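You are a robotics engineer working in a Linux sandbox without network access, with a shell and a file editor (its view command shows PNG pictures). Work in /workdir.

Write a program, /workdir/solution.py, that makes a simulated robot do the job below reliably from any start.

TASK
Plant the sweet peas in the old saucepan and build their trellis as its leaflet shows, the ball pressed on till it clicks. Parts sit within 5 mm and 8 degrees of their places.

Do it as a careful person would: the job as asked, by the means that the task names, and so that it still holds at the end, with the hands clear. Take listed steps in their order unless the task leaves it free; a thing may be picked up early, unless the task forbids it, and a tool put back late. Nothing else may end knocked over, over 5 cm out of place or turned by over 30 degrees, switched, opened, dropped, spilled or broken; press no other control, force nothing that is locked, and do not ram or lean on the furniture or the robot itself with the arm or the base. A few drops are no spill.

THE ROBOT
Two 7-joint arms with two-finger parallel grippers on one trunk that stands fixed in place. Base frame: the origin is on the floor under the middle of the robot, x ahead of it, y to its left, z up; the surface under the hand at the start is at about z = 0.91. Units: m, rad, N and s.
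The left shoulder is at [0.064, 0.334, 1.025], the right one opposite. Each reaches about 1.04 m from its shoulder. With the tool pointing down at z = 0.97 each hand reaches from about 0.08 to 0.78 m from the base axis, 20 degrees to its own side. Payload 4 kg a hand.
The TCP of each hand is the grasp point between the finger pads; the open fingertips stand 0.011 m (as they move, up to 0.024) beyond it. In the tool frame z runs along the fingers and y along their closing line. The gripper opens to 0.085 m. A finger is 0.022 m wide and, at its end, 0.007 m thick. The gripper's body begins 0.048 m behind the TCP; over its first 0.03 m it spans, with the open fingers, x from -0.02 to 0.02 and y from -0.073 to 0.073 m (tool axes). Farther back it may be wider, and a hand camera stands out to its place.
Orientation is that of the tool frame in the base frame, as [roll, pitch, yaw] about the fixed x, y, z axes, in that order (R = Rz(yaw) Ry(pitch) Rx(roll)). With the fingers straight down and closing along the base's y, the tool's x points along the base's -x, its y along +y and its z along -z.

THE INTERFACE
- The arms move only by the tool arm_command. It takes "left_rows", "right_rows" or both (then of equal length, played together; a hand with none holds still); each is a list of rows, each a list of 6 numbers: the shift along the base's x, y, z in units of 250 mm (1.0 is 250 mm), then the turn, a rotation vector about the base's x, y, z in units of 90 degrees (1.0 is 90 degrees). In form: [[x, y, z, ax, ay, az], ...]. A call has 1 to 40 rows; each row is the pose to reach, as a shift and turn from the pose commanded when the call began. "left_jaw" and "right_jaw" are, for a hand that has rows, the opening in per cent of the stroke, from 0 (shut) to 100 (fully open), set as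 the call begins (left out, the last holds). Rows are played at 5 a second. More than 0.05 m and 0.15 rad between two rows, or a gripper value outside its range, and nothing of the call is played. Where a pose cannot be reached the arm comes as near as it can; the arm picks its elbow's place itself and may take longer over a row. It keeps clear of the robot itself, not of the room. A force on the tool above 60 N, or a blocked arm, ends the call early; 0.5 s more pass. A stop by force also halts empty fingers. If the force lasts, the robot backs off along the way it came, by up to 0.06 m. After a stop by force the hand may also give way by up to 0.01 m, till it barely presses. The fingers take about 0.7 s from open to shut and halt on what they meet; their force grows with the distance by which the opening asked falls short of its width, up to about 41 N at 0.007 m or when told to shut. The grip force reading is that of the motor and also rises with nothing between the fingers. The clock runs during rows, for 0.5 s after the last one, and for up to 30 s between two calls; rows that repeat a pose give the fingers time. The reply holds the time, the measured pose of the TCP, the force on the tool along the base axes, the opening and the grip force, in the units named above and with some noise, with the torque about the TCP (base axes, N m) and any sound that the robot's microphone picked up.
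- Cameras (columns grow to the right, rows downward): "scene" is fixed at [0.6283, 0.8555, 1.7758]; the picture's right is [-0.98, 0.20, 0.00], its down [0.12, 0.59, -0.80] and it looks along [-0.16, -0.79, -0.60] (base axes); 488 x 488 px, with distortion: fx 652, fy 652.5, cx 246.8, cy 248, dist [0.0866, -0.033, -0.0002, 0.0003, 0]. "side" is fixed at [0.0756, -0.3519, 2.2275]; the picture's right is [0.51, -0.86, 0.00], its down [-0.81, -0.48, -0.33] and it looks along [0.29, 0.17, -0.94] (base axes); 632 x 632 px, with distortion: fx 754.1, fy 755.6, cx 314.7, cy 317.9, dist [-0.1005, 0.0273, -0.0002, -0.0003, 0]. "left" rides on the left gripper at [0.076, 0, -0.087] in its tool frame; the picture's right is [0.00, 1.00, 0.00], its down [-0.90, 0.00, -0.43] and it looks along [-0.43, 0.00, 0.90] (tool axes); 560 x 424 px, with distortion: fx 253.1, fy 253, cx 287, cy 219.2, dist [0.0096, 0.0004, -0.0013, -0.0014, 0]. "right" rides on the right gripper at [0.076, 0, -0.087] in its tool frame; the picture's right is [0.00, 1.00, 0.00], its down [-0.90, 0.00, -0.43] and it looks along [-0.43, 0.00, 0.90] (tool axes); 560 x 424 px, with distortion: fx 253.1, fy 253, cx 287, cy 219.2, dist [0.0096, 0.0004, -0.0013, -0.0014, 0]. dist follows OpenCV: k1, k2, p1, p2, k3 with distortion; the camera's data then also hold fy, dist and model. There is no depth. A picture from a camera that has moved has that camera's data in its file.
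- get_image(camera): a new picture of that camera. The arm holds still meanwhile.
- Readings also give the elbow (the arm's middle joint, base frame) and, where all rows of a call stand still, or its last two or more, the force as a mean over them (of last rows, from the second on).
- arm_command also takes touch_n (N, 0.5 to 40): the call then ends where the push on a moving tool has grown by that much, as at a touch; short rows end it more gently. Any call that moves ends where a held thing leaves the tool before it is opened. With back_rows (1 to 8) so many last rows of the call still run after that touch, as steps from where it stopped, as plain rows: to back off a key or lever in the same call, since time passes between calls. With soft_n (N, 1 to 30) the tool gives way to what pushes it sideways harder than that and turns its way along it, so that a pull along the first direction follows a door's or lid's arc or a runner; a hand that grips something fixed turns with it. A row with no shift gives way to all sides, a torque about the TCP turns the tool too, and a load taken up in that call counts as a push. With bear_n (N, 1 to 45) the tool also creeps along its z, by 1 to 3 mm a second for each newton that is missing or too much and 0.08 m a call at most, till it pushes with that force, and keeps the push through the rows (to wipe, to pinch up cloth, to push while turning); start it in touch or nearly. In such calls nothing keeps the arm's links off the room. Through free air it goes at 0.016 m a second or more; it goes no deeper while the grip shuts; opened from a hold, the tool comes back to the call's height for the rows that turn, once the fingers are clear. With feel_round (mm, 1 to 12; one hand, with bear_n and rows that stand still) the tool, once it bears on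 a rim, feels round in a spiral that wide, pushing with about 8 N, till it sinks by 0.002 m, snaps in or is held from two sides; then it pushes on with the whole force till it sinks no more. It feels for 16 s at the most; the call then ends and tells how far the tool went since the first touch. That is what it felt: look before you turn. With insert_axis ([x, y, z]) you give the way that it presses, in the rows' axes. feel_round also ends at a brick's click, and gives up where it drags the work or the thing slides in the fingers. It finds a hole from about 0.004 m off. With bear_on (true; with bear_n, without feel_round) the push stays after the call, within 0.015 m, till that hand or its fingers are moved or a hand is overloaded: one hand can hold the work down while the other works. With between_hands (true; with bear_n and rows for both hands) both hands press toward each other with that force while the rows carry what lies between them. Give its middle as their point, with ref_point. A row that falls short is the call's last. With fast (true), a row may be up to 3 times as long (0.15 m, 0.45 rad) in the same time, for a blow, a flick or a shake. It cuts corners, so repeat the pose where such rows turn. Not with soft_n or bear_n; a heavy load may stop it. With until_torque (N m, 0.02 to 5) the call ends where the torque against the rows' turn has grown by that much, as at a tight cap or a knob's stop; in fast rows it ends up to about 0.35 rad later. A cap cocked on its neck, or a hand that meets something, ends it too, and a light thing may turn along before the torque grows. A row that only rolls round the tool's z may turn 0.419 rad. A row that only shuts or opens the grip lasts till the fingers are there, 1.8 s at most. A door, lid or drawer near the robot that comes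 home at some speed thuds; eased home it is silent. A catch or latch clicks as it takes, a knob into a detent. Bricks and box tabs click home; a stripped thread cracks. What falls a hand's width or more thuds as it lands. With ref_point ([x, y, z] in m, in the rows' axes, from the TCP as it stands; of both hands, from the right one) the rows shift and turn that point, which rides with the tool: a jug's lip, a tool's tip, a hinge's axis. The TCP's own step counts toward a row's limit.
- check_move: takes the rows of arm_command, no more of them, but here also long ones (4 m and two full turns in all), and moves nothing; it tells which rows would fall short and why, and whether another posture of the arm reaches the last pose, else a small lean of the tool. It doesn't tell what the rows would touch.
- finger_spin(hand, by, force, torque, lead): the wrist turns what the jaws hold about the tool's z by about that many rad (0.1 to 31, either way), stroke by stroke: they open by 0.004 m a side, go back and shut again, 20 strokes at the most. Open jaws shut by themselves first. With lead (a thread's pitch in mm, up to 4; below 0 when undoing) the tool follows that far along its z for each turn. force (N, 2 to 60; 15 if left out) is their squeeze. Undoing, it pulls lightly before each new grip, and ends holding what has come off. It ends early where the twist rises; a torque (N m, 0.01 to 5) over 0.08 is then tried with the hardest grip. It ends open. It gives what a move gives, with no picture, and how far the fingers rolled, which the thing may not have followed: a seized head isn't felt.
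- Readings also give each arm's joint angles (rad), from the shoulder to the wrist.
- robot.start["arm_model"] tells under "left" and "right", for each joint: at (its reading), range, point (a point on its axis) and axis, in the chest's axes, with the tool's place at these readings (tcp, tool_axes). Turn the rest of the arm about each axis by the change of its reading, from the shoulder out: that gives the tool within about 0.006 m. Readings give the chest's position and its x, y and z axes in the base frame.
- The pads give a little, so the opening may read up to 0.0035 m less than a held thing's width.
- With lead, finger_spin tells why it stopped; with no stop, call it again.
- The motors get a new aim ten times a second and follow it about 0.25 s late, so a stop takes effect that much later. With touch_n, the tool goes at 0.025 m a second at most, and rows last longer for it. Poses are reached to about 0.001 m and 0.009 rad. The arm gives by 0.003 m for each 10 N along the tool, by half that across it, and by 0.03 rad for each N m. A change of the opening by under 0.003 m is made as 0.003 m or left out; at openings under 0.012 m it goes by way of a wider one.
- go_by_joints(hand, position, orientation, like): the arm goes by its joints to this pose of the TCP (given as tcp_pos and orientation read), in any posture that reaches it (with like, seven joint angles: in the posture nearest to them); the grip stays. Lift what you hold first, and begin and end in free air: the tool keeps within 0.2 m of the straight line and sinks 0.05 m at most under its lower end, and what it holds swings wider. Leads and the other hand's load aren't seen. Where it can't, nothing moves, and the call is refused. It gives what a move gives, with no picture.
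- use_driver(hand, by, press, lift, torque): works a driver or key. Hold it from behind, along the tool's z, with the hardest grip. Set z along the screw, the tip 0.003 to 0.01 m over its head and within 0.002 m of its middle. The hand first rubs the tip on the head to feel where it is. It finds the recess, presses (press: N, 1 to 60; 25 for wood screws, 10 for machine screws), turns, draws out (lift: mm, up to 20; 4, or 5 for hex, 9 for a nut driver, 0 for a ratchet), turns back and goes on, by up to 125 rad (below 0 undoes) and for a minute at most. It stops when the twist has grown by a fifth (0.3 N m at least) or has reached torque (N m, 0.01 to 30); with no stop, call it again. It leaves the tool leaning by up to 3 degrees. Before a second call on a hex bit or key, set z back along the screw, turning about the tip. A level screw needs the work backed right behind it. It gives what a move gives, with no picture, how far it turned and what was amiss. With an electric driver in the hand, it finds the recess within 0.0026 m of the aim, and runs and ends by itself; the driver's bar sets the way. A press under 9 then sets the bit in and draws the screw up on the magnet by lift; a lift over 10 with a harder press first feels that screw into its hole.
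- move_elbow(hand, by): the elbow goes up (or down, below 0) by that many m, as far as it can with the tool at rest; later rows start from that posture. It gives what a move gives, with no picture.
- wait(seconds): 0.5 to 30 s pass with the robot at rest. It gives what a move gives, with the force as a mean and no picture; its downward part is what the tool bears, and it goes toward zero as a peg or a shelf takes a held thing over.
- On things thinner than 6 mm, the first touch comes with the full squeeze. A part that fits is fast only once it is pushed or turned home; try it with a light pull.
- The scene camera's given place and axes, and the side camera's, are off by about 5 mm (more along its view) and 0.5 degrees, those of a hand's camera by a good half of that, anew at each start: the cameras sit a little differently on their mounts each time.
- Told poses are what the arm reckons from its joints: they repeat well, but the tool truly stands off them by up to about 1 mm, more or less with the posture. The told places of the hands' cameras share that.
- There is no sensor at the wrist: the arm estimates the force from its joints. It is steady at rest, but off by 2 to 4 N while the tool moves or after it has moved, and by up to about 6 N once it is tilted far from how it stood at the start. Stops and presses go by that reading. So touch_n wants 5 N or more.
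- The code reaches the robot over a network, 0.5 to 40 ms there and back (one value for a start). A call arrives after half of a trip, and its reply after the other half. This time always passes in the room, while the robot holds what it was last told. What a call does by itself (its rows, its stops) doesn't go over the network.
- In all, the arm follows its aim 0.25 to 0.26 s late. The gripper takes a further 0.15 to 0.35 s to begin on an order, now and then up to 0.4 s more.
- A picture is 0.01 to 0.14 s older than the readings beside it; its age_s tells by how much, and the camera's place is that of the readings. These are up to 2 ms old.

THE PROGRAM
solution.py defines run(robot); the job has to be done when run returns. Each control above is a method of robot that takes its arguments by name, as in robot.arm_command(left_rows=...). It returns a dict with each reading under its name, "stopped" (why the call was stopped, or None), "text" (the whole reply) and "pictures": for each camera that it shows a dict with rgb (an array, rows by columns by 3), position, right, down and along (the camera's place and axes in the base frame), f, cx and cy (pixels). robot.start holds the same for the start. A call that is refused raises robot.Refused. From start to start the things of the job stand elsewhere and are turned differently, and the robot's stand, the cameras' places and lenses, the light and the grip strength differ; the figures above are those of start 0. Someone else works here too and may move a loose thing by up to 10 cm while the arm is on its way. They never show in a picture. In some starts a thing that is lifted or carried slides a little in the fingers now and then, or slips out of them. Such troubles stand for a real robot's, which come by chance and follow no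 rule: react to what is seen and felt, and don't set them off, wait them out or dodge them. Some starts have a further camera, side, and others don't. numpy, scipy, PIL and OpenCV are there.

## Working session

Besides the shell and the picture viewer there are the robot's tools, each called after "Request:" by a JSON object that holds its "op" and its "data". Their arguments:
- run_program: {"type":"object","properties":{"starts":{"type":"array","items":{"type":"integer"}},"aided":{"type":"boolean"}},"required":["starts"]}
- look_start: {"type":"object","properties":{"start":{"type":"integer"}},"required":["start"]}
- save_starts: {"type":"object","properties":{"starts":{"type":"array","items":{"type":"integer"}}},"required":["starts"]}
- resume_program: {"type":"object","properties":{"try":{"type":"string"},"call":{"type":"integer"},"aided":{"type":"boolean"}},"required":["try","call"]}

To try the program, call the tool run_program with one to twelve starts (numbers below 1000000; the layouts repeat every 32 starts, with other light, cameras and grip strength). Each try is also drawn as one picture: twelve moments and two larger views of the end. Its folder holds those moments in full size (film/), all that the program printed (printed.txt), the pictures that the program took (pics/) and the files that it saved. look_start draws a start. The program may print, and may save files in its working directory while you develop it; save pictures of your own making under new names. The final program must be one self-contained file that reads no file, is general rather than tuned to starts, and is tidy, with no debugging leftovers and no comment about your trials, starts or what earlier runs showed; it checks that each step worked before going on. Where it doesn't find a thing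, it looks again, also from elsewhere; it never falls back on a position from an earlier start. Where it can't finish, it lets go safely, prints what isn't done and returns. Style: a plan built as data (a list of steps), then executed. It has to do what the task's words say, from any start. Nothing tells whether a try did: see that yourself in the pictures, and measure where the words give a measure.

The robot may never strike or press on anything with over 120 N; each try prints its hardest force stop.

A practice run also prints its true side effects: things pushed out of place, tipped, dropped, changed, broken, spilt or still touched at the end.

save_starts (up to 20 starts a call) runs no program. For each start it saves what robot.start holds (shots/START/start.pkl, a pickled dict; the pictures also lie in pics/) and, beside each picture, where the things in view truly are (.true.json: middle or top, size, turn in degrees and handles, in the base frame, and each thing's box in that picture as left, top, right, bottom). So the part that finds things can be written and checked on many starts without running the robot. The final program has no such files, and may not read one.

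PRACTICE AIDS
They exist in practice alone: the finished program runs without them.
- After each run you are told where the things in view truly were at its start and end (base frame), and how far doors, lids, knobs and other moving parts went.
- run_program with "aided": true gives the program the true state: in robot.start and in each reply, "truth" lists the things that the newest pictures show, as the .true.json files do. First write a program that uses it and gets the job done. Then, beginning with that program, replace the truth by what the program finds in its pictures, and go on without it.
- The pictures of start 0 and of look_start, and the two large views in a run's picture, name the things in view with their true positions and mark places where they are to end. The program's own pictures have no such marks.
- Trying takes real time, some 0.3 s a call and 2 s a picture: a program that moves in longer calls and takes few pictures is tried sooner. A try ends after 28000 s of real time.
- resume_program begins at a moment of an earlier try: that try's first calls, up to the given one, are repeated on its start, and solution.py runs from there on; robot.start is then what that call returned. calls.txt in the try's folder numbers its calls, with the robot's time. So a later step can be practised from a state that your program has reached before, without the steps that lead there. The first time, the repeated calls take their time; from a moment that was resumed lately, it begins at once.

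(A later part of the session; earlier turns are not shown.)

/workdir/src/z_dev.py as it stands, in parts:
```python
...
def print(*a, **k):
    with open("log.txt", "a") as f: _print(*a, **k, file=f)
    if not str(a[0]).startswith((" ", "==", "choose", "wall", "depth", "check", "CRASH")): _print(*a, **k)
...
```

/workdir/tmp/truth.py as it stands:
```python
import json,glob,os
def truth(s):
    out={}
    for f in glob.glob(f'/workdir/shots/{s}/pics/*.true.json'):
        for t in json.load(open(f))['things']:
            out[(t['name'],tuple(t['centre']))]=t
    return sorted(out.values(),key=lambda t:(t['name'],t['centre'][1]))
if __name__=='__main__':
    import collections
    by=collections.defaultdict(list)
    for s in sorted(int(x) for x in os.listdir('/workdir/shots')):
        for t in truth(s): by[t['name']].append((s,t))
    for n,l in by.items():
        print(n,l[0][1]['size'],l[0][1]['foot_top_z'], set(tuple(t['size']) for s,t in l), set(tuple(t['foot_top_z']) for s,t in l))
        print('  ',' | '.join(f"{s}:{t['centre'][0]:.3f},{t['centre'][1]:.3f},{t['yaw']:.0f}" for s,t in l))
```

```bash
cd /workdir; cat src/i_job.py src/z_dev.py
```

```text
# ---------------------------------------------------------------- the job

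OPEN = 0.014              # how much wider than a part the fingers open
BACK = pose((0, 0, -0.045))
IN_FINGERS = (0.004, 0.001, 0.004, 0.02, 0.08, 0.04)       # how a part may slide and turn, in the tool's axes
NUDGES = [np.zeros(3)] * 2 + [polar(r, a) for r in (0.001, 0.002) for a in (0, 180, 90, 270)]


@dataclass
class Held:
    part: Thing
    hand: str
    in_tool: np.ndarray
    width: float
    origin: np.ndarray     # where it was taken from


class Gardener:
    """Carries out the steps."""

    def __init__(self, robot):
        self.room = Room()
        self.room.things, self.steps = make_plan()
        self.pan = self.room.things[0]
        self.mover = Mover(robot, self.room)
        self.eyes = Eyes(self.mover, self.room)
        self.held = None

    def entry(self, step):
        """Where the part has to be as it meets its mates."""
        nominal = self.pan.frame @ shifted(step.seat, step.entry * Z)
        if len(step.mates) == 3:
            tips = np.array([place(cane.frame, CANE_LENGTH * Z) for cane in step.mates])
            spokes = place(inverse(nominal), tips) - place(inverse(nominal), tips.mean(0))
            yaw = np.mean([(heading(spoke) + 60) % 120 - 60 for spoke in spokes])
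            return pose(tips.mean(0), nominal[:3, :3]) @ turn(Z, yaw)
        if step.mates[0] is not self.pan:
            return step.mates[0].frame @ pose(PEG_TOP * Z)
        return nominal

    def hand_gap(self, tools, at_tool, ignore=()):
        return self.room.gap(carry(along(tools, 0.012), at_tool), ignore).min()

    def ways_to_take(self, part, grip):
        """(cost, tool poses) of taking a part with this grip: before it, at it, and lifted."""
        lift = 0.042 * Z
        opened, shut = hand_spheres(grip.width + OPEN), hand_spheres(grip.width)
        for same in part.alike():
            hold = part.frame @ same @ grip.tool
            if hold[2, 2] > 0.05 or self.room.gap(carry(hold[None], opened)) < 0:
                continue
            for before in (hold @ BACK, shifted(hold, 0.07 * Z)):
                tools = [before, hold, shifted(hold, lift)]
                spare = min(self.hand_gap(tools[:1], opened) - 0.002, self.hand_gap(tools[:2], opened),
                            self.hand_gap(tools[1:], shut, [part]))
                if spare > 0:
                    yield 150 * max(0.006 - spare, 0), tools
                    break

    def ways_to_put(self, step, part, in_tool, width):
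        """(cost, tool poses) of putting a part that is held so: high, at its entry, seated, and let go."""
        opened, shut = hand_spheres(width + OPEN / 2), hand_spheres(width)
        for same in part.alike():
            entry = self.entry(step) @ same @ inverse(in_tool)
            seated = shifted(entry, (step.drop - step.entry) * Z)
            high = shifted(entry, (0.06 if step.mates[0] is self.pan else 0.035) * Z)
            if self.room.gap(carry(seated[None], opened), [part]) < 0:
                continue
            spare = min(self.hand_gap([high], shut, [part]) - 0.002, self.hand_gap([high, seated], shut, [part]))
            frame, part.frame = part.frame, seated @ in_tool
            for away in (seated @ BACK, shifted(seated, 0.07 * Z)):
                leaving = min(self.hand_gap([away], opened) - 0.002, self.hand_gap([seated, away], opened))
                if leaving > 0:
                    break
            part.frame = frame
            if min(spare, leaving) > 0:
                yield 150 * max(0.006 - min(spare, leaving), 0), [high, entry, seated, away]

    def with_routes(self, hand, ways):
        """(cost, tool poses, postures) for each posture in which an arm can go these ways."""
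        options = []
        for cost, tools in ways:
            across = max(-SIDES[hand] * place(tools[1], -0.2 * Z)[1], 0)
            options += [(cost + 5 * across + 40 * max(0.03 - room, 0), tools, route)
                        for route, room in zip(*self.mover.routes(hand, tools))]
        return options

    def choose(self, step, parts):
        """The best part, hand, grip and way of taking it, such that it can also be put in place."""
        best = (np.inf,)
        for self.room.leeway, part in product((0.0, 0.002), parts):
            for grip in sorted(part.grips, key=lambda grip: grip.cost):
                if grip.cost + 0.8 > best[0]:
                    break
                takes = list(self.ways_to_take(part, grip))
                puts = list(self.ways_to_put(step, part, inverse(grip.tool), grip.width)) if takes else []
                for hand in HANDS if puts else ():
                    first = self.with_routes(hand, takes)
                    second = self.with_routes(hand, puts) if first else []
                    if second:
                        ends = np.array([route[0] for _, _, route in second])
                        for cost, tools, route in first:
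                            total = grip.cost + cost + 0.25 * travel(route[0], self.mover.posture(hand)) \
                                + np.min([option[0] for option in second] + 0.5 * travel(ends, route[-1]))
                            best = min(best, (total, part, hand, grip, tools, route), key=lambda option: option[0])
            if len(best) > 1:
                return best[1:]
        raise Trouble(f"no grip fits the {parts[0].name}")

    def take(self, step):
        """Pick up a part for this step."""
        mover = self.mover
        parts = sorted((part for part in step.parts if not part.placed),
                       key=lambda part: np.linalg.norm((part.frame - self.pan.frame)[:2, 3]))
        for _ in range(5):
            part, hand, grip, tools, route = self.choose(step, parts)
            mover.jaw(hand, grip.width + OPEN)
            mover.go(hand, route)
            expected, views = part.frame, [mover.view(hand)]
            if not self.eyes.confirm(part, views, 0.0015):
                print(f"The {part.name} is not where it was; looking for it.")
                self.eyes.find_again(part, views + [mover.view(other(hand))])
                continue
            change = difference(tools[1], part.frame @ inverse(expected) @ tools[1])
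            if np.linalg.norm(change[:3]) < 0.005:
                break
        else:
            raise Trouble(f"the {part.name} does not stay where it is seen")
        before, hold, lifted = (shifted(tool, change[:3]) for tool in tools)
        mover.line(hand, before)
        if self.feel(hand, hold, 0.025, 8) > 0.002:
            mover.line(hand, before)
            raise Trouble(f"the fingers met something on their way to the {part.name}")
        mover.jaw(hand, grip.width - 0.008)
        if abs(mover.width(hand) - grip.width) > 0.004:
            mover.jaw(hand, grip.width + OPEN)
            mover.line(hand, before)
            raise Trouble(f"the fingers did not close on the {part.name}")
        self.held = Held(part, hand, inverse(hold) @ part.frame, mover.width(hand), part.frame)
        mover.loads[hand] = load_spheres(part.shape, self.held.in_tool)
        part.frame = part.slot = None
        mover.line(hand, lifted, speed=0.04)

    def feel(self, hand, goal, speed, force=6):
        """Go to a pose unless something bears against it, through a passing rub; returns the way that is left."""
        left = np.inf
        for _ in range(6):
            touched = self.mover.line(hand, goal, speed, touch_n=force)
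            left, before = np.linalg.norm(difference(self.mover.tool(hand), goal)[:3]), left
            if not touched:
                return 0.0
            if left < 0.002 or left > before - 0.001:
                break
        return left

    def way_to_put(self, step):
        held = self.held
        options = self.with_routes(held.hand, self.ways_to_put(step, held.part, held.in_tool, held.width))
        if not options:
            raise Trouble(f"the {held.part.name} cannot be put in place as it is held")
        return min(options, key=lambda option: option[0] + 0.5 * travel(option[2][0], self.mover.posture(held.hand)))[1:]

    def observe(self, step, route):
        """Bring the other hand's camera to where it sees the part meet its mates, across the first camera's view."""
        hand, entry = self.held.hand, self.entry(step)
        points = place(entry, [polar(CIRCLE, a) for a in CANE_ANGLES] if len(step.mates) == 3 else [(0, 0, 0)])
        own = heading(place(self.mover.tool(hand), CAMERA) - entry[:3, 3])
        wanted = 40 if step.mates[0] is self.pan else 20

        def dislike(azimuth, elevation):
            return abs(elevation - wanted) / 20 + 3 * np.cos(np.radians(azimuth - own)) ** 2

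        self.mover.jaw(other(hand), STROKE)
        try:
            self.mover.aim_camera(other(hand), np.vstack([points, points + 0.015 * Z]), 0.24, dislike,
                                  np.vstack(self.mover.bulk(hand, route)))
        except NoRoom:
            print("The second camera finds no good place; going on with what it sees.")

    def measure(self, step):
        """Fit the held part and its mates together, in a picture from each hand."""
        held, views = self.held, [self.mover.view(hand) for hand in HANDS]
        tool = self.mover.tool(held.hand)
        self.eyes.heed(views, *step.mates)
        part = Guess(held.part.looks, tool @ held.in_tool, IN_FINGERS, tool)
        mates = [Guess(mate.looks, mate.frame, (0.002, 0.002, 0.0005, *[0.002 if mate is self.pan else 0.015] * 2, 0.02))
                 for mate in step.mates]
        fit([part] + mates, views)
        held.in_tool = inverse(tool) @ part.frame
        for mate, guess in zip(step.mates, mates):
            mate.frame = guess.frame

    def aim(self, step, height):
        """The tool's pose that brings the held part, with the least turn, to this height above its entry."""
        held = self.held
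        entry, now = self.entry(step), self.mover.tool(held.hand) @ held.in_tool
        same = max(held.part.alike(1), key=lambda same: np.trace(now[:3, :3].T @ (entry @ same)[:3, :3]))
        return shifted(entry @ same @ inverse(held.in_tool), height * Z)

    def line_up(self, step):
        """Hold the part just above its entry, and correct that till the cameras agree."""
        for _ in range(4):
            self.mover.line(self.held.hand, self.aim(step, 0.01), speed=0.05)
            self.measure(step)
            if np.linalg.norm(difference(self.mover.tool(self.held.hand), self.aim(step, 0.01))[:2]) < 0.0012:
                break

    def insert(self, step):
        """Lower the part onto its seat; where it catches, look again and try a little to the side."""
        mover, hand = self.mover, self.held.hand
        for nudge in NUDGES:
            self.line_up(step)
            above, inside, seated = (shifted(self.aim(step, height), nudge)
                                     for height in (0.004, -0.007, step.drop - step.entry - step.extra))
            mover.line(hand, above, speed=0.02)
            if self.feel(hand, inside, 0.006) < 0.002 or step.press:
                left = self.feel(hand, seated, 0.02)
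                print("depth", left, (above - mover.tool(hand))[2, 3] - 0.004)
                if left < 0.004 + step.extra or step.press:
                    return
            self.measure(step)
            mover.line(hand, above, speed=0.02)
        raise Trouble(f"the {self.held.part.name} does not go into its place")

    def press(self, step):
        mover, hand = self.mover, self.held.hand
        for force in (12, 20, 30, 38):
            mover.line(hand, shifted(mover.tool(hand), -0.015 * Z), speed=0.005, touch_n=force)
            print("depth", (self.aim(step, 0) - mover.tool(hand))[2, 3], mover.readings["text"][-300:])
            if "click" in mover.readings["text"]:
                return

    def let_go(self, away):
        """Open the fingers and draw them back by this much."""
        held, self.held = self.held, None
        held.part.frame = self.mover.tool(held.hand) @ held.in_tool
        self.mover.jaw(held.hand, held.width + OPEN / 2)
        self.mover.loads[held.hand] = NO_LOAD
        self.mover.line(held.hand, shifted(self.mover.tool(held.hand), away), speed=0.05)

    def put(self, step):
        mover, part, hand = self.mover, self.held.part, self.held.hand
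        (_, _, seated, away), route = self.way_to_put(step)
        mover.go(hand, route)
        self.observe(step, route)
        self.measure(step)
        self.insert(step)
        if step.press:
            self.press(step)
        mover.line(hand, shifted(mover.tool(hand), 0.001 * Z), speed=0.005)
        self.let_go((away - seated)[:3, 3])
        self.check(step, part)

    def check(self, step, part):
        views = [self.mover.view(hand) for hand in HANDS]
        self.eyes.heed(views, part)
        guess = Guess(part.looks, shifted(part.frame, -step.drop * Z), (0.003, 0.003, 0.004, 0.04, 0.04, 0.05))
        fit([guess], views)
        part.frame, part.placed = guess.frame, True
        if part.shape is SEEDLING:
            self.pan.looks = SMALL_MARKS
        print("check", part.name, guess.quality, difference(self.pan.frame @ step.seat, part.frame))

    def work(self):
        self.eyes.survey()
        for step in self.steps:
            self.take(step)
            self.put(step)


def run(robot):
    Gardener(robot).work()


# ================================================================ DEV ONLY
import pickle, base64, traceback, time
np.set_printoptions(precision=4, suppress=True, linewidth=170)
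DEV = {"n": 0, "truth": {}, "G": None, "k": 0}
RESUME = None
_print = print
def print(*a, **k):
    with open("log.txt", "a") as f: _print(*a, **k, file=f)
    if not str(a[0]).startswith((" ", "==", "choose", "wall", "depth", "check", "CRASH")): _print(*a, **k)
def mm(v): return "[" + " ".join(f"{1000*a:.1f}" for a in v[:3]) + ("|" + " ".join(f"{np.degrees(a):.1f}" for a in v[3:]) if len(v) > 3 else "") + "]"
class Spy:
    def __init__(s, r): s.r = r; s.start = r.start; s.Refused = r.Refused; s.last = r.start
    def __getattr__(s, name):
        def f(**k):
            try: out = getattr(s.r, name)(**k)
            except s.r.Refused as e:
                print("  REFUSED", DEV["n"], name, e, {a: np.round(b, 3).tolist() for a, b in k.items() if a in ("position", "orientation", "like")}, DEV["G"].mover.posture(k.get("hand", "left"))); raise
            DEV["n"] += 1
            if name == "get_image":
                if out.get("truth"):
                    tr = out["truth"]; DEV["truth"] = tr["things"] if isinstance(tr, dict) else tr
                return out
            h = k.get("hand") or ("left" if "left_rows" in k else "right")
            extra = " ".join(f"{a.split('_')[-1 if a.endswith('jaw') else 0]}={b:.0f}" for a, b in k.items() if a.endswith("jaw") or a in ("touch_n", "bear_n", "feel_round", "soft_n"))
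            note = ""
            if name == "go_by_joints":
                e = np.abs(np.array(out[h + "_joint angles"]) - k["like"]).max(); note = f"qerr {e:.2f}" if e > 0.06 else ""
            low = out["text"].lower()
            snd = [l for l in out["text"].splitlines() if any(w in l.lower() for w in ("sound", "click", "thud", "felt", "heard"))]
            if extra or out["stopped"] or note or snd or np.abs(out[h + "_wrist_force"]).max() > 8:
                print(f"  #{DEV['n']} t{out['t']:.0f} {h[0]} {name[:3]} {extra} p{np.array(out[h+'_tcp_pos'])} F{np.round(out[h+'_wrist_force'],1)} w{out[h+'_width']:.4f} g{out[h+'_grip_force']:.0f}", (out["stopped"] or "").split(";")[0].replace("the force on the tool changed by as much as was asked", "TOUCH"), note, *snd)
            return out
        return f
def draw(view, items, sc=3):
    im = (255 * (np.clip(view.image, 0, 255) / 255) ** 0.6).astype(np.uint8)[:, :, ::-1].copy(); im[view.free < 0.5] //= 2
    im = cv2.resize(im, None, fx=sc, fy=sc, interpolation=cv2.INTER_CUBIC); allp = []
    for shape, frame in items:
        pts, nr, col = outline(shape, frame, view, view.frame)
        if not len(pts): continue
        uv = view.project(place(frame, pts))[0]; f, c = edges(view, uv, nr, col, 2.5 * shape.rough // 0.5 * 0.5); allp.append(uv)
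        for p, ff, cc in zip(uv, f, c):
            cv2.circle(im, tuple(np.round(((p + 0.5) * sc - 0.5) * 16).astype(int)), 10, (0, 255, 0) if cc > 0.5 and abs(ff) < 1.2 * shape.rough else (0, 0, 255), -1, cv2.LINE_AA, 4)
    if allp:
        a = np.vstack(allp); lo = np.maximum((a.min(0) - 30) * sc, 0).astype(int); hi = ((a.max(0) + 30) * sc).astype(int); im = im[lo[1]:hi[1], lo[0]:hi[0]]
    if view.frame[2, 1] > 0: im = cv2.rotate(im, cv2.ROTATE_180)
    return im
SHAPES = {k: v for k, v in list(globals().items()) if isinstance(v, Shape)}
def shape_name(s): return next((k for k, v in SHAPES.items() if v is s), "?")
_fit = fit
def fit(guesses, views, *a, **k):
    before = [(shape_name(g.shape), g.frame, g.doubt, g.pivot) for g in guesses]
    out = _fit(guesses, views, *a, **k)
    who = traceback.extract_stack()[-2].name
    if not who.startswith("find") and not (who == "confirm" and len(views) > 3):
        tag = f"{DEV['n']:03d}_{who}_{DEV['k']}"; DEV["k"] += 1
        if len(views) < 5: print(f"  fit {tag}:", "; ".join(f"{n} {mm(difference(f, g.frame))} " + ",".join(f"{m:.0f}/{c}" for m, c in zip(g.match, g.count)) for (n, f, _, _), g in zip(before, guesses)))
        pickle.dump({"before": before, "after": [g.frame for g in guesses], "views": [(v.number, v.hand, v.frame, np.packbits(v.free > 0.5)) for v in views],
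                     "things": [(t.name, shape_name(t.shape), t.frame) for t in DEV["G"].room.things]}, open(f"fit_{tag}.pkl", "wb"))
    return out
_view = Mover.view
def view(s, hand):
    v = _view(s, hand); DEV["pic"] = DEV.get("pic", 0) + 1; v.number = DEV["pic"]; return v
Mover.view = view
KEY = {"saucepan": "saucepan", "rack": "rack", "cane": "beaded", "label": "label", "blue": "blue", "white": "white", "dome": "dome", "ball": "ball", "seedling": "seedling"}
def versus(t):
    c = [x for x in DEV["truth"] if KEY[t.name.split()[0]] in x["name"]]
    if not c or t.frame is None: return f"{t.name}: -"
    pts = place(t.frame, t.shape.cloud); mid = place(t.frame, t.shape.middle)
    x = min(c, key=lambda x: np.linalg.norm(np.array(x["centre"]) - mid))
    return f"{t.name}: err{mm(np.r_[mid[:2] - x['centre'][:2], pts[:, 2].min() - x['foot_top_z'][0]])} true z{x['foot_top_z']} tilt {x['tilt']} yaw {x['yaw']} (mine {heading(t.frame[:3, 0]) - 90:.1f})"
def state(G):
    return {"things": [(t.frame, t.placed, shape_name(t.looks)) for t in G.room.things], "slots": [next((k for k, x in enumerate(RACK_SLOTS) if x is t.slot), None) for t in G.room.things], "held": G.held and (G.room.things.index(G.held.part), G.held.hand, G.held.in_tool, G.held.width, G.held.origin), "mounts": G.mover.mounts, "room": (G.room.floor, G.room.wall, G.room.back), "n": DEV["n"]}
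def wrap(cls, name, after):
    old = getattr(cls, name)
    def new(s, *a, **k):
        out = old(s, *a, **k); after(s, a, out); return out
    setattr(cls, name, new)
def saved(G, label):
    pickle.dump(state(G), open(f"state_{DEV['n']}.pkl", "wb")); print(f"== {label} done at call {DEV['n']} t {G.mover.readings['t']:.0f} cpu {time.process_time():.0f}")
def after_survey(s, a, out):
    print("wall", s.room.wall, "back", s.room.back, "mounts", {h: mm(difference(np.eye(4), m)) for h, m in s.mover.mounts.items()})
    if DEV["truth"]:
        for t in s.room.things: print("  ", versus(t))
    saved(DEV["G"], "survey")
wrap(Eyes, "survey", after_survey)
def after_choose(s, a, out):
    tz = out[2].tool[:3, :3]; print(f"choose {out[0].name} {out[1]} tilt {angle(tz[:, 2], -Z):.0f} az {heading(tz[:, 2]):.0f} above {int(tz[2, 0] > 0)} at {out[0].frame[:3, 3]}")
wrap(Gardener, "choose", after_choose)
def after_put(s, a, out):
    if DEV["truth"]: print("  ", versus(a[1]))
    saved(s, a[1].name)
wrap(Gardener, "check", after_put)
def dump(tag):
    G = DEV["G"]; st = state(G); st["readings"] = {k: v for k, v in G.mover.readings.items() if k not in ("pictures", "truth")}
    st["start"] = {k: v for k, v in G.mover.robot.start.items() if k not in ("pictures", "truth")}; st["loads"] = G.mover.loads; st["path"] = DEV.get("path"); st["leeway"] = G.room.leeway; st["extra"] = {k: v for k, v in vars(G).items() if isinstance(v, (float, np.ndarray))}
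    pickle.dump(st, open(f"dump_{tag}.pkl", "wb"))
def after_path(s, a, out):
    DEV["path"] = a
    if out is None: print("  no path", a[0], DEV["n"]); dump(f"path{DEV['n']}")
wrap(Mover, "path", after_path)
_init = Gardener.__init__
def init(s, robot):
    _init(s, robot); DEV["G"] = s
    if RESUME:
        st = pickle.loads(base64.b64decode(RESUME)); DEV["n"] = st["n"]; s.mover.mounts = st["mounts"]; s.room.floor, s.room.wall, s.room.back = st["room"]
        for t, (f, p, l) in zip(s.room.things, st["things"]): t.frame, t.placed, t.looks = f, p, SHAPES[l]
        for t, k in zip(s.room.things, st["slots"]): t.slot = None if k is None else RACK_SLOTS[k]
        if st["held"]: s.held = Held(s.room.things[st["held"][0]], *st["held"][1:]); s.mover.loads[s.held.hand] = load_spheres(s.held.part.shape, s.held.in_tool)
        s.steps = s.steps[sum(t.placed for t in s.room.things):]; s.eyes.survey = lambda: None
        if "left_tcp_pos" not in robot.start or "arm_model" not in robot.start: print("resume keys", list(robot.start))
Gardener.__init__ = init
_run = run
def run(robot):
    try: _run(Spy(robot))
    except Exception as e: print("CRASH", repr(e), [f"{f.name}:{f.lineno}" for f in traceback.extract_tb(e.__traceback__)]); dump("crash")
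```

```bash
cd /workdir; ls runs/019_start2 | head -30; grep -v "^  fit" runs/019_start2/log.txt | cut -c1-200 | tail -60; cat tmp/fake.py; cat tmp/dry.sh
```

```text
calls.txt
film
film.png
fit_031_survey_0.pkl
fit_036_confirm_1.pkl
fit_047_measure_2.pkl
fit_050_measure_3.pkl
fit_058_check_4.pkl
fit_062_confirm_5.pkl
fit_072_measure_6.pkl
fit_075_measure_7.pkl
fit_083_check_8.pkl
fit_087_confirm_9.pkl
fit_098_measure_10.pkl
fit_101_measure_11.pkl
fit_109_check_12.pkl
fit_114_confirm_13.pkl
fit_127_measure_14.pkl
fit_130_measure_15.pkl
fit_138_check_16.pkl
fit_141_confirm_17.pkl
fit_152_measure_18.pkl
fit_155_measure_19.pkl
fit_163_check_20.pkl
fit_167_confirm_21.pkl
fit_177_measure_22.pkl
fit_180_measure_23.pkl
fit_183_measure_24.pkl
fit_191_check_25.pkl
fit_194_confirm_26.pkl
  #272 t391 l arm jaw=30 p[ 0.5307 -0.0831  1.1734] F[ 0.1 -1.5  1.7] w0.0251 g0  
check white hoop 0.8135148139849101 [ 0.0003  0.0016 -0.0009 -0.0031 -0.0003 -0.0019]
   white hoop: err[2.2 0.8 -0.9] true z[1.148, 1.164] tilt 0 yaw -92.0 (mine -92.1)
== white hoop done at call 275 t 392 cpu 45
choose dome left tilt 45 az 180 above 0 at [0.3412 0.1159 0.9096]
  #276 t394 l arm jaw=25 p[ 0.5312 -0.0489  1.2023] F[ 0.4 -1.9 -0.4] w0.0211 g0  
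  #282 t406 l arm touch=8 p[0.3165 0.0766 0.9708] F[-1.   0.3  1.3] w0.0211 g0  
  #283 t408 l arm jaw=0 p[0.3164 0.0766 0.9709] F[-0.6  0.2  1. ] w0.0069 g29  
  #288 t421 l go_  p[0.4354 0.0159 1.2845] F[ 1.5  0.9 -0.6] w0.0069 g29  qerr 0.09
  #290 t424 r arm jaw=100 p[ 0.4307 -0.1839  1.3369] F[ 1.4  0.1 -3.5] w0.0851 g0  
  #291 t425 r go_  p[ 0.4303 -0.185   1.3367] F[ 1.5  0.3 -3.6] w0.0851 g0  qerr 0.09
  #298 t430 l arm touch=6 p[ 0.4455 -0.0547  1.2712] F[1.8 0.1 0.5] w0.0069 g30  
  #299 t432 l arm touch=6 p[ 0.445  -0.0548  1.2607] F[ 0.7 -0.1  1.1] w0.0069 g30 stopped in row 6 (left hand): TOUCH 
  #300 t433 l arm touch=6 p[ 0.4453 -0.0549  1.2607] F[1.6 0.  0.5] w0.0069 g30 stopped in row 3 (left hand): TOUCH 
depth 0.011105601664719585 0.016899054288552765
  #302 t435 l arm jaw=16 p[ 0.4453 -0.0547  1.2614] F[ 1.3 -0.3 -0.1] w0.0139 g0  
check dome 0.9725783839370266 [ 0.0003  0.0016  0.0004  0.0018 -0.002  -2.0923]
   dome: err[1.4 0.1 -0.7] true z[1.199, 1.275] tilt 0 yaw 148.0 (mine -211.8)
== dome done at call 305 t 437 cpu 47
choose ball right tilt 75 az 0 above 1 at [ 0.4064 -0.2211  0.9248]
  #306 t440 r arm jaw=52 p[ 0.4303 -0.1849  1.3368] F[ 1.8  0.6 -3.3] w0.0446 g0  
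  #310 t446 r arm touch=8 p[ 0.4115 -0.2499  0.94  ] F[-1.6 -0.7  0. ] w0.0446 g0  
  #311 t448 r arm jaw=26 p[ 0.4115 -0.2499  0.94  ] F[-1.2 -1.  -0.1] w0.0297 g21  
  #316 t460 l arm jaw=100 p[0.4305 0.0935 1.2931] F[ 0.7 -0.4  0. ] w0.0851 g0  
  #324 t467 r arm touch=6 p[ 0.4509 -0.1001  1.2957] F[ 2.4  3.5 -4.4] w0.0297 g20  
  #325 t468 r arm touch=6 p[ 0.4498 -0.1001  1.293 ] F[2.4 3.3 0.7] w0.0297 g20  
depth 0.0 0.010606478279518997
  #326 t471 r arm touch=12 p[ 0.4499 -0.0991  1.2918] F[ 2.9  3.4 -2.6] w0.0297 g20 stopped in row 14 (right hand): TOUCH  heard: snap
depth 0.011806478279518862  z of: [4.189, -4.538]
chest position: [-0.0, 0.0002, 1.0247]
chest axes: [[1.0, 0.0, 0.0], [0.0, 1.0, 0.0], [0.0, 0.0, 1.0]]
heard: snap
stopped in row 14 (right hand): the force on the tool changed by as much as was asked; the commanded pose now lies on the row's line, as far along as the tool got
  #327 t475 r arm touch=20 p[ 0.449  -0.099   1.2906] F[ 3.2  3.6 14.7] w0.0297 g21  
depth 0.013008705103338958 20.6
right_joint angles: [-0.086, -0.442, -0.531, 2.122, 0.099, 0.044, -0.305]
right_elbow: [-0.123, -0.32, 1.4039]
right joints allow a turn about the tool's z of: [4.189, -4.538]
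chest position: [-0.0003, 0.0003, 1.0247]
chest axes: [[1.0, 0.0, 0.0003], [0.0, 1.0, -0.0001], [-0.0003, 0.0001, 1.0]]
  #328 t478 r arm touch=30 p[ 0.4491 -0.0986  1.2776] F[ 2.8  4.2 16.9] w0.0287 g19  
depth 0.026006478279518852 force: 19.1
right_joint angles: [-0.145, -0.447, -0.583, 2.162, 0.089, -0.01, -0.318]
right_elbow: [-0.1239, -0.31, 1.4029]
right joints allow a turn about the tool's z of: [5.76, -6.283]
chest position: [-0.0003, 0.0002, 1.0247]
chest axes: [[1.0, 0.0, 0.0003], [0.0, 1.0, 0.0], [-0.0003, 0.0, 1.0]]
  #329 t482 r arm touch=38 p[ 0.4497 -0.0983  1.2682] F[ 1.3  1.9 25.1] w0.0231 g5  
depth 0.03540647827951893 force: 5.0
right_joint angles: [-0.175, -0.445, -0.609, 2.201, 0.08, -0.072, -0.323]
right_elbow: [-0.123, -0.3041, 1.403]
right joints allow a turn about the tool's z of: [4.189, -4.887]
chest position: [-0.0004, 0.0002, 1.0247]
chest axes: [[1.0, 0.0, 0.0004], [0.0, 1.0, 0.0], [-0.0004, 0.0, 1.0]]
  #330 t483 r arm  p[ 0.4496 -0.0984  1.2682] F[ 1.3  2.5 23.8] w0.0231 g5  
  #331 t484 r arm jaw=43 p[ 0.4505 -0.0996  1.2673] F[ 3.7  0.8 23.6] w0.0373 g0  
  #332 t485 r arm  p[ 0.4104 -0.1134  1.2738] F[ 8.9  4.8 13. ] w0.0370 g0  
check ball 0.15 [-0.0024  0.0049 -0.0244 -0.0019 -0.0528  0.3523]
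   ball: err[44.3 10.7 -28.6] true z[1.265, 1.308] tilt 7 yaw -146.0 (mine -71.8)
== ball done at call 334 t 485 cpu 51
"""kinematics-only dry run with truth as vision"""
import sys,time,traceback,warnings; warnings.simplefilter('ignore')
import sol
from dev import *
class Refused(Exception): pass
class Fake:
    Refused=Refused
    def __init__(s,n):
        s.start=cam.start(n); s.r=dict(s.start); s.arms={h:Arm(s.start,h) for h in HANDS}; s.t=0; s.n=0; s.grip=None
    def set(s,h,q):
        T=s.arms[h].forward(q[None])[0][0]; s.r[h+'_joint angles']=list(q); s.r[h+'_tcp_pos']=T[:3,3]; s.r[h+'_orientation']=Rotation.from_matrix(T[:3,:3]).as_euler('xyz'); s.r['stopped']=None; s.n+=1
        return dict(s.r)
    def go_by_joints(s,hand,position,orientation,like):
        s.t+=0.7+3*np.abs(np.array(like)-s.r[hand+'_joint angles']).max(); return s.set(hand,np.array(like))
    def arm_command(s,**k):
        h='left' if 'left_rows' in k else 'right'; q=np.array(s.r[h+'_joint angles']); T=s.arms[h].forward(q[None])[0][0]
        if h+'_jaw' in k: s.r[h+'_width']=k[h+'_jaw']*0.00085+(0.007 if s.grip else 0)
        for r in k[h+'_rows']:
            r=np.array(r)*np.repeat([0.25,np.pi/2],3); G=pose(T[:3,3]+r[:3],twist(r)[:3,:3]@T[:3,:3]); q2,ok=s.arms[h].follow(q[None],G); q=q2[0]; s.t+=0.2
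            if not ok[0] or s.arms[h].slack(q)<0: print('   !! line unreachable',h,s.arms[h].slack(q)); break
        s.t+=0.5
        return s.set(h,q)
NAMES={'old red saucepan':'saucepan','cane rack':'rack','beaded cane':'cane','sweet pea label':'label','blue trellis hoop':'blue','white trellis hoop':'white','green trellis dome':'dome','yellow ball finial':'ball','sweet pea seedling':'seedling'}
def setup(n):
    F=Fake(n); G=Gardener(F); T=true_frames(truth(n)); G.room.measure(start_views(n)); G.room.wall=round(G.room.wall/0.05)*0.05+0.001
    fr={NAMES[k]:v for k,v in T.items() if k in NAMES}
    if 'ball' in fr:
        t=[t for t in truth(n) if 'ball' in t['name']][0]; fr['ball']=[pose(t['centre'])@turn(Z,t['yaw'])@turn(Y,90)@pose((0,0,-0.0197))]
    if 'rack' not in fr: fr['rack']=[pose(np.mean([f[:3,3] for f in fr['cane']+fr['label']],0)-0.005*Z,fr['label'][0][:3,:3])]
    def find(thing,*a,**k):
        if thing.frame is None:
            l=fr.get(thing.name.split()[0])
            if l: thing.frame=l.pop()
            else: G.room.things.remove(thing); [st.parts.remove(thing) for st in G.steps if thing in st.parts]; print('  no truth for',thing.name)
        return True
    G.eyes.find=G.eyes.spot=find; G.eyes.confirm=lambda *a:True; G.eyes.heed=lambda *a:None
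    class V: hand='left'; told=np.eye(4)
    G.mover.view=lambda h:V(); sol.fit=lambda *a,**k:{h:np.eye(4) for h in HANDS}; G.room.measure=lambda v:None
    def check(step,part):
        part.placed=True; part.frame=G.pan.frame@step.seat if step.parts[0].period!=120 else shifted(part.frame,((G.pan.frame@step.seat)[2,3]-part.frame[2,3])*Z)
    G.check=check; G.press=lambda st:None
    jaw=G.mover.jaw
    def j(h,w):
        F.grip=w<G.mover.width(h)-0.015 and abs(G.mover.width(h)-OPEN-0.008-w)<0.002 or w<0.002; return jaw(h,w)
    G.mover.jaw=j
    for st in G.steps: st.extra=0
    return F,G
import pickle
def dump(G,n):
    pickle.dump({'things':{t.name:(t.frame,t.placed) for t in G.room.things},'r':G.mover.readings,'held':G.held and (G.held.part.name,G.held.hand,G.held.in_tool,G.held.width,G.held.origin),'loads':G.mover.loads},open(f'/tmp/fake{n}.pkl','wb'))
def undump(n):
    F,G=setup(n); d=pickle.load(open(f'/tmp/fake{n}.pkl','rb')); G.room.floor=TABLE
    for t in list(G.room.things):
        if t.name in d['things']: t.frame,t.placed=d['things'][t.name]
    F.r=dict(d['r']); G.mover.readings=F.r; G.mover.loads=d['loads']
    if d['held']: G.held=Held([t for t in G.room.things if t.name==d['held'][0]][0],*d['held'][1:])
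    return G,G.steps[sum(t.placed for t in G.room.things)]
if __name__=='__main__':
  sol.print=lambda *a:None if a[0] in ('depth',) else print('   ',*a)
  for n in map(int,sys.argv[1:]):
    t0=time.time(); F,G=setup(n); print(f'== {n} wall {G.room.wall:.3f} back {G.room.back:.3f}')
    try:
        G.eyes.survey(); print(f'survey cpu {time.time()-t0:.1f} sim {F.t:.0f} calls {F.n}')
        for st in G.steps:
            t0=time.time(); s0=F.t; n0=F.n; G.cur=st
            if not [p for p in st.parts if not p.placed]: continue
            G.take(st); part,hand=G.held.part,G.held.hand; t1=time.time(); tz=inverse(G.held.in_tool)[:3,:3]; a0=heading(G.mover.tool(hand)[:3,2]); G.put(st); o=G.mover.tool(other(hand)); e=place(o,CAMERA)-G.entry(st)[:3,3]
            print(f'{part.name:11s}{hand:6s} w{G.mover.width(hand)-OPEN/2:.3f} tilt {angle(tz[:,2],-Z):.0f} above {int(tz[2,0]>0)} az {a0:.0f}->{heading(G.mover.tool(hand)[:3,2]):.0f} obs az {heading(e):.0f} el {90-angle(e,Z):.0f} d {np.linalg.norm(e):.2f} cpu {t1-t0:.1f}+{time.time()-t1:.1f} sim {F.t-s0:.0f} calls {F.n-n0}')
    except Trouble as e: print('TROUBLE',e,[f.name for f in traceback.extract_tb(e.__traceback__)]); dump(G,n)
#!/bin/bash
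cd /workdir/tmp; export OMP_NUM_THREADS=1 OPENBLAS_NUM_THREADS=1
python -u fake.py 0 1 2 3 4 5 6 7 > f1.txt 2>&1 &
python -u fake.py 8 9 10 11 12 13 14 15 > f2.txt 2>&1 &
wait
```

```bash
cd /workdir; grep -rhi "left the\|slipp\|no longer" runs/*/log.txt runs/*/printed.txt runs/*/calls.txt 2>/dev/null | cut -c1-300 | head; cat tmp/ed.py; cat tmp/dev.py | head -40; tail -5 runs/019_start2/calls.txt | cut -c1-200; ls runs/019_start2/pics | head -5; ls runs/019_start2/pics | wc -l; ls runs/019_start2 | grep state
```

```text
  #126 t212 r go_  p[ 0.4324 -0.1735  1.6171] F[ 1.  -1.8 -4.2] w0.0070 g0 stopped (right hand): the held thing left the tool  heard: thud
<run_path>.Trouble: the right arm was stopped: stopped (right hand): the held thing left the tool; the commanded pose is now the measured one
<run_path>.Trouble: the right arm was stopped: stopped (right hand): the held thing left the tool; the commanded pose is now the measured one
def sub(f,a,b):
    f='/workdir/src/'+f; s=open(f).read(); assert s.count(a)==1,(f,s.count(a),a); open(f,'w').write(s.replace(a,b))
import time,sys
from sol import *
import cam, mont
from truth import truth
np.set_printoptions(precision=4,suppress=True,linewidth=170)
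def tool_of(d,h): return pose(d[h+'_tcp_pos'],Rotation.from_euler('xyz',d[h+'_orientation']).as_matrix())
def start_views(s):
    d=cam.start(s); sp=np.vstack([Arm(d,h).spheres(np.array([d[h+'_joint angles']]),hand_spheres(d[h+'_width']))[0] for h in HANDS])
    return [View(d['pictures'][h],h,np.eye(4),sp) for h in HANDS]
_d=cam.start(0); MOUNT=inverse(tool_of(_d,'left'))@camera_pose(_d['pictures']['left'])
def file_view(f,width=0.085,corr=np.eye(4)):
    p=cam.load(f); h='left' if 'left' in f else 'right'
    return View(p,h,corr,carry((camera_pose(p)@inverse(MOUNT))[None],hand_spheres(width))[0])
def draw(view,items,sc=2,crop=False):
    im=mont.g(np.clip(view.image,0,255))[:,:,::-1].copy(); im[view.free<0.5]//=2
    im=cv2.resize(im,None,fx=sc,fy=sc,interpolation=cv2.INTER_CUBIC); allp=[]
    for shape,frame in items:
        pts,nr,col=outline(shape,frame,view,view.frame)
        if not len(pts): continue
        uv=view.project(place(frame,pts))[0]; f,c=edges(view,uv,nr,col,2.5*shape.rough//0.5*0.5); allp.append(uv)
        for p,ff,cc in zip(uv,f,c):
            cv2.circle(im,tuple(np.round(((p+0.5)*sc-0.5)*16).astype(int)),12,(0,255,0) if cc>0.5 and abs(ff)<1.2*shape.rough else (0,0,255),-1,cv2.LINE_AA,4)
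    if crop and allp:
        a=np.vstack(allp); lo=np.maximum((a.min(0)-20)*sc,0).astype(int); hi=((a.max(0)+20)*sc).astype(int); im=im[lo[1]:hi[1],lo[0]:hi[0]]
    return cv2.rotate(im,cv2.ROTATE_180)
def true_frames(T):
    out={}
    for t in T:
        n=t['name']; c=np.array(t['centre']); R=turn(Z,t['yaw']+90); b=np.r_[c[:2],t['foot_top_z'][0]]
        off={'old red saucepan':(0,-0.0655,0),'green trellis dome':(-0.016,0,0),'blue trellis hoop':(-0.004,0,0),'white trellis hoop':(-0.003,0,0)}.get(n,(0,0,0))
        out.setdefault(n,[]).append(shifted(R@pose(off),b))
    return out
330 482.8 s arm_command
331 483.9 s arm_command
332 485.4 s arm_command
333 485.5 s get_image
334 485.6 s get_image
000_left.json
000_left.png
000_right.json
000_right.png
000_scene.json
190
state_109.pkl
state_138.pkl
state_163.pkl
state_191.pkl
state_215.pkl
state_244.pkl
state_275.pkl
state_305.pkl
state_31.pkl
state_334.pkl
state_58.pkl
state_83.pkl
```

```bash
cd /workdir/tmp; cat > t10.py <<'E'
from dev import *
for n in range(16):
    T={}
    for t in truth(n): T.setdefault(t['name'],[]).append(t)
    def f(k): return ' '.join(f"({t['centre'][0]:.2f},{t['centre'][1]:.2f})" for t in T.get(k,[]))
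    print(n,'pan',f('old red saucepan'),'lab',f('sweet pea label'),T['sweet pea label'][0]['yaw'],'canes',f('beaded cane'),'B',f('blue trellis hoop'),'W',f('white trellis hoop'),'D',f('green trellis dome'),'ball',f('yellow ball finial'),'S',f('sweet pea seedling'))
E
python t10.py
```

```text
0 pan (0.50,-0.03) lab (0.49,-0.44) -78.0 canes (0.48,-0.39) (0.47,-0.34) (0.46,-0.29) B (0.56,0.13) W (0.32,-0.34) D (0.34,0.12) ball (0.27,-0.22) S (0.33,-0.20) (0.33,-0.11) (0.30,-0.02)
1 pan (0.51,-0.08) lab (0.57,-0.49) -87.0 canes (0.57,-0.45) (0.57,-0.40) (0.56,-0.34) B (0.63,0.06) W (0.41,-0.41) D (0.47,0.12) ball (0.46,-0.28) S (0.36,-0.27) (0.34,-0.13) (0.36,-0.07)
2 pan (0.47,-0.03) lab (0.54,-0.43) -90.0 canes (0.54,-0.38) (0.54,-0.33) (0.54,-0.28) B (0.56,0.10) W (0.36,-0.37) D (0.36,0.11) ball (0.41,-0.24) S (0.30,-0.20) (0.62,-0.16) (0.30,-0.08)
3 pan (0.50,-0.12) lab (0.61,-0.52) -69.0 canes (0.59,-0.47) (0.57,-0.42) (0.56,-0.38) B (0.61,-0.01) W (0.42,-0.47) D (0.45,0.06) ball (0.47,-0.32) S (0.36,-0.30) (0.33,-0.22) (0.35,-0.12)
4 pan (0.50,-0.03) lab (0.57,-0.41) -113.0 canes (0.59,-0.36) (0.61,-0.32) (0.62,-0.27) B (0.60,0.17) W (0.41,-0.37) D (0.38,0.14) ball (0.36,-0.10) S (0.42,-0.23) (0.37,-0.15) (0.36,-0.02)
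5 pan (0.45,-0.03) lab (0.54,-0.42) -97.0 canes (0.54,-0.37) (0.55,-0.32) (0.56,-0.27) B (0.55,0.13) W (0.31,-0.41) D (0.34,0.10) ball (0.45,-0.29) S (0.43,-0.22) (0.28,-0.16) (0.32,-0.02)
6 pan (0.52,-0.04) lab (0.58,-0.42) -94.0 canes (0.58,-0.37) (0.58,-0.32) (0.59,-0.27) B (0.60,0.10) W (0.43,-0.34) D (0.43,0.16) ball (0.36,-0.45) S (0.68,-0.15) (0.38,-0.10) (0.36,-0.02)
7 pan (0.45,-0.07) lab (0.53,-0.48) -102.0 canes (0.54,-0.43) (0.55,-0.38) (0.56,-0.34) B (0.53,0.10) W (0.37,-0.47) D (0.36,0.11) ball (0.58,-0.12) S (0.45,-0.33) (0.32,-0.20) (0.26,-0.10)
8 pan (0.50,-0.03) lab (0.60,-0.41) -86.0 canes (0.60,-0.35) (0.59,-0.30) (0.59,-0.26) B (0.57,0.17) W (0.41,-0.34) D (0.40,0.09) ball (0.35,-0.10) S (0.34,-0.17) (0.64,-0.15) (0.36,-0.02)
9 pan (0.55,-0.03) lab (0.59,-0.42) -82.0 canes (0.58,-0.37) (0.57,-0.32) (0.57,-0.27) B (0.60,0.17) W (0.40,-0.38) D (0.40,0.14) ball (0.44,-0.23) S (0.37,-0.20) (0.36,-0.12) (0.34,-0.02)
10 pan (0.50,-0.12) lab (0.58,-0.52) -102.0 canes (0.59,-0.47) (0.60,-0.42) (0.61,-0.37) B (0.61,0.03) W (0.41,-0.44) D (0.39,0.02) ball (0.49,-0.56) S (0.35,-0.33) (0.35,-0.24) (0.65,-0.22)
11 pan (0.40,-0.12) lab (0.55,-0.48) -90.0 canes (0.55,-0.43) (0.55,-0.38) (0.55,-0.33) B (0.48,0.05) W (0.34,-0.48) D (0.30,-0.01) ball (0.57,-0.54) S (0.32,-0.33) (0.56,-0.25) (0.25,-0.12)
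12 pan (0.45,-0.03) lab (0.52,-0.38) -110.0 canes (0.54,-0.34) (0.55,-0.29) (0.57,-0.24) B (0.52,0.14) W (0.37,-0.38) D (0.34,0.13) ball (0.27,-0.22) S (0.42,-0.22) (0.28,-0.13) (0.31,-0.04)
13 pan (0.45,-0.03) lab (0.53,-0.41) -100.0 canes (0.54,-0.36) (0.55,-0.31) (0.56,-0.26) B (0.57,0.12) W (0.34,-0.38) D (0.39,0.16) ball (0.31,-0.14) S (0.34,-0.23) (0.59,-0.17) (0.32,-0.01)
14 pan (0.45,-0.03) lab (0.47,-0.43) -93.0 canes (0.48,-0.38) (0.48,-0.33) (0.48,-0.28) B (0.56,0.11) W (0.31,-0.38) D (0.39,0.15) ball (0.36,-0.24) S (0.30,-0.22) (0.63,-0.17) (0.32,-0.08)
15 pan (0.48,-0.08) lab (0.53,-0.47) -121.0 canes (0.55,-0.42) (0.58,-0.38) (0.60,-0.34) B (0.53,0.12) W (0.34,-0.43) D (0.35,0.06) ball (0.27,-0.29) S (0.33,-0.27) (0.61,-0.21) (0.29,-0.07)
```

```bash
cd /workdir/tmp; grep -h "^==\|TROUBLE" f1.txt f2.txt | cut -c1-150; grep -h "^check\|^depth\|err\[" ../runs/019_start2/log.txt | cut -c1-140 | tail -36
```

```text
== 0 wall -0.499 back 0.665
TROUBLE no grip fits the label ['<module>', 'take', 'choose']
== 1 wall -0.549 back 0.715
TROUBLE no grip fits the blue hoop ['<module>', 'take', 'choose']
== 2 wall -0.499 back 0.667
== 3 wall -0.599 back 0.719
== 4 wall -0.499 back 0.717
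== 5 wall -0.499 back 0.669
== 6 wall -0.499 back 0.717
== 7 wall -0.549 back 0.665
== 8 wall -0.499 back 0.711
== 9 wall -0.499 back 0.715
== 10 wall -0.599 back 0.715
== 11 wall -0.599 back 0.613
TROUBLE no grip fits the ball ['<module>', 'take', 'choose']
== 12 wall -0.499 back 0.663
== 13 wall -0.499 back 0.675
== 14 wall -0.499 back 0.667
== 15 wall -0.549 back 0.667
check seedling 3 0.8979427301995108 [-0.0002  0.0006  0.0048  0.0024 -0.011   0.3498]
   seedling 3: err[1.1 1.0 4.3] true z[0.95, 1.032] tilt 0 yaw -49.0 (mine -71.9)
depth 0.0 0.032779952779660615
check seedling 1 0.8618238067626953 [-0.0005 -0.0002  0.0045  0.0044  0.0006 -0.6998]
   seedling 1: err[0.6 -0.4 3.4] true z[0.95, 1.032] tilt 0 yaw -147.0 (mine -132.1)
depth 0.0 0.030421330508440873
check seedling 2 0.9328236496239378 [ 0.0006  0.0005  0.0053 -0.0007  0.0078  0.0037]
   seedling 2: err[0.0 -0.4 4.0] true z[0.95, 1.032] tilt 0 yaw -101.0 (mine -91.8)
depth 0.0 0.034583664414232995
check label 1.0 [ 0.0004  0.0001 -0.0004 -0.0014 -0.0106 -0.0284]
   label: err[1.3 -0.6 -1.6] true z[0.95, 1.045] tilt 0 yaw -92.0 (mine -94.0)
depth 0.0 0.05917791370999015
check cane 3 0.7779111314093929 [ 0.0005 -0.0007  0.0013 -0.0047 -0.0044  0.3301]
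   cane 3: err[1.0 -0.8 0.3] true z[0.925, 1.215] tilt 0 yaw -72.0 (mine -73.0)
depth 0.0 0.05950798107639543
check cane 2 0.748320521570701 [ 0.0001 -0.0006  0.0016 -0.0117 -0.0036  0.6937]
   cane 2: err[0.8 -0.6 0.8] true z[0.925, 1.215] tilt 1 yaw -53.0 (mine -52.4)
depth 0.0 0.05898270902302327
check cane 1 0.9019188328793174 [ 0.0007  0.0003  0.0015 -0.002  -0.0045  0.3501]
   cane 1: err[0.8 -0.9 0.5] true z[0.925, 1.215] tilt 0 yaw -72.0 (mine -71.9)
depth 0.0 0.14064700851540768
check blue hoop 0.9747579394288324 [-0.0005  0.0002  0.0018 -0.0015  0.002  -0.0048]
   blue hoop: err[1.8 0.4 -1.1] true z[1.075, 1.091] tilt 0 yaw -92.0 (mine -92.2)
depth 0.0 0.06684209374496408
check white hoop 0.8135148139849101 [ 0.0003  0.0016 -0.0009 -0.0031 -0.0003 -0.0019]
   white hoop: err[2.2 0.8 -0.9] true z[1.148, 1.164] tilt 0 yaw -92.0 (mine -92.1)
depth 0.011105601664719585 0.016899054288552765
check dome 0.9725783839370266 [ 0.0003  0.0016  0.0004  0.0018 -0.002  -2.0923]
   dome: err[1.4 0.1 -0.7] true z[1.199, 1.275] tilt 0 yaw 148.0 (mine -211.8)
depth 0.0 0.010606478279518997
depth 0.011806478279518862  z of: [4.189, -4.538]
depth 0.013008705103338958 20.6
depth 0.026006478279518852 force: 19.1
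depth 0.03540647827951893 force: 5.0
check ball 0.15 [-0.0024  0.0049 -0.0244 -0.0019 -0.0528  0.3523]
   ball: err[44.3 10.7 -28.6] true z[1.265, 1.308] tilt 7 yaw -146.0 (mine -71.8)
```

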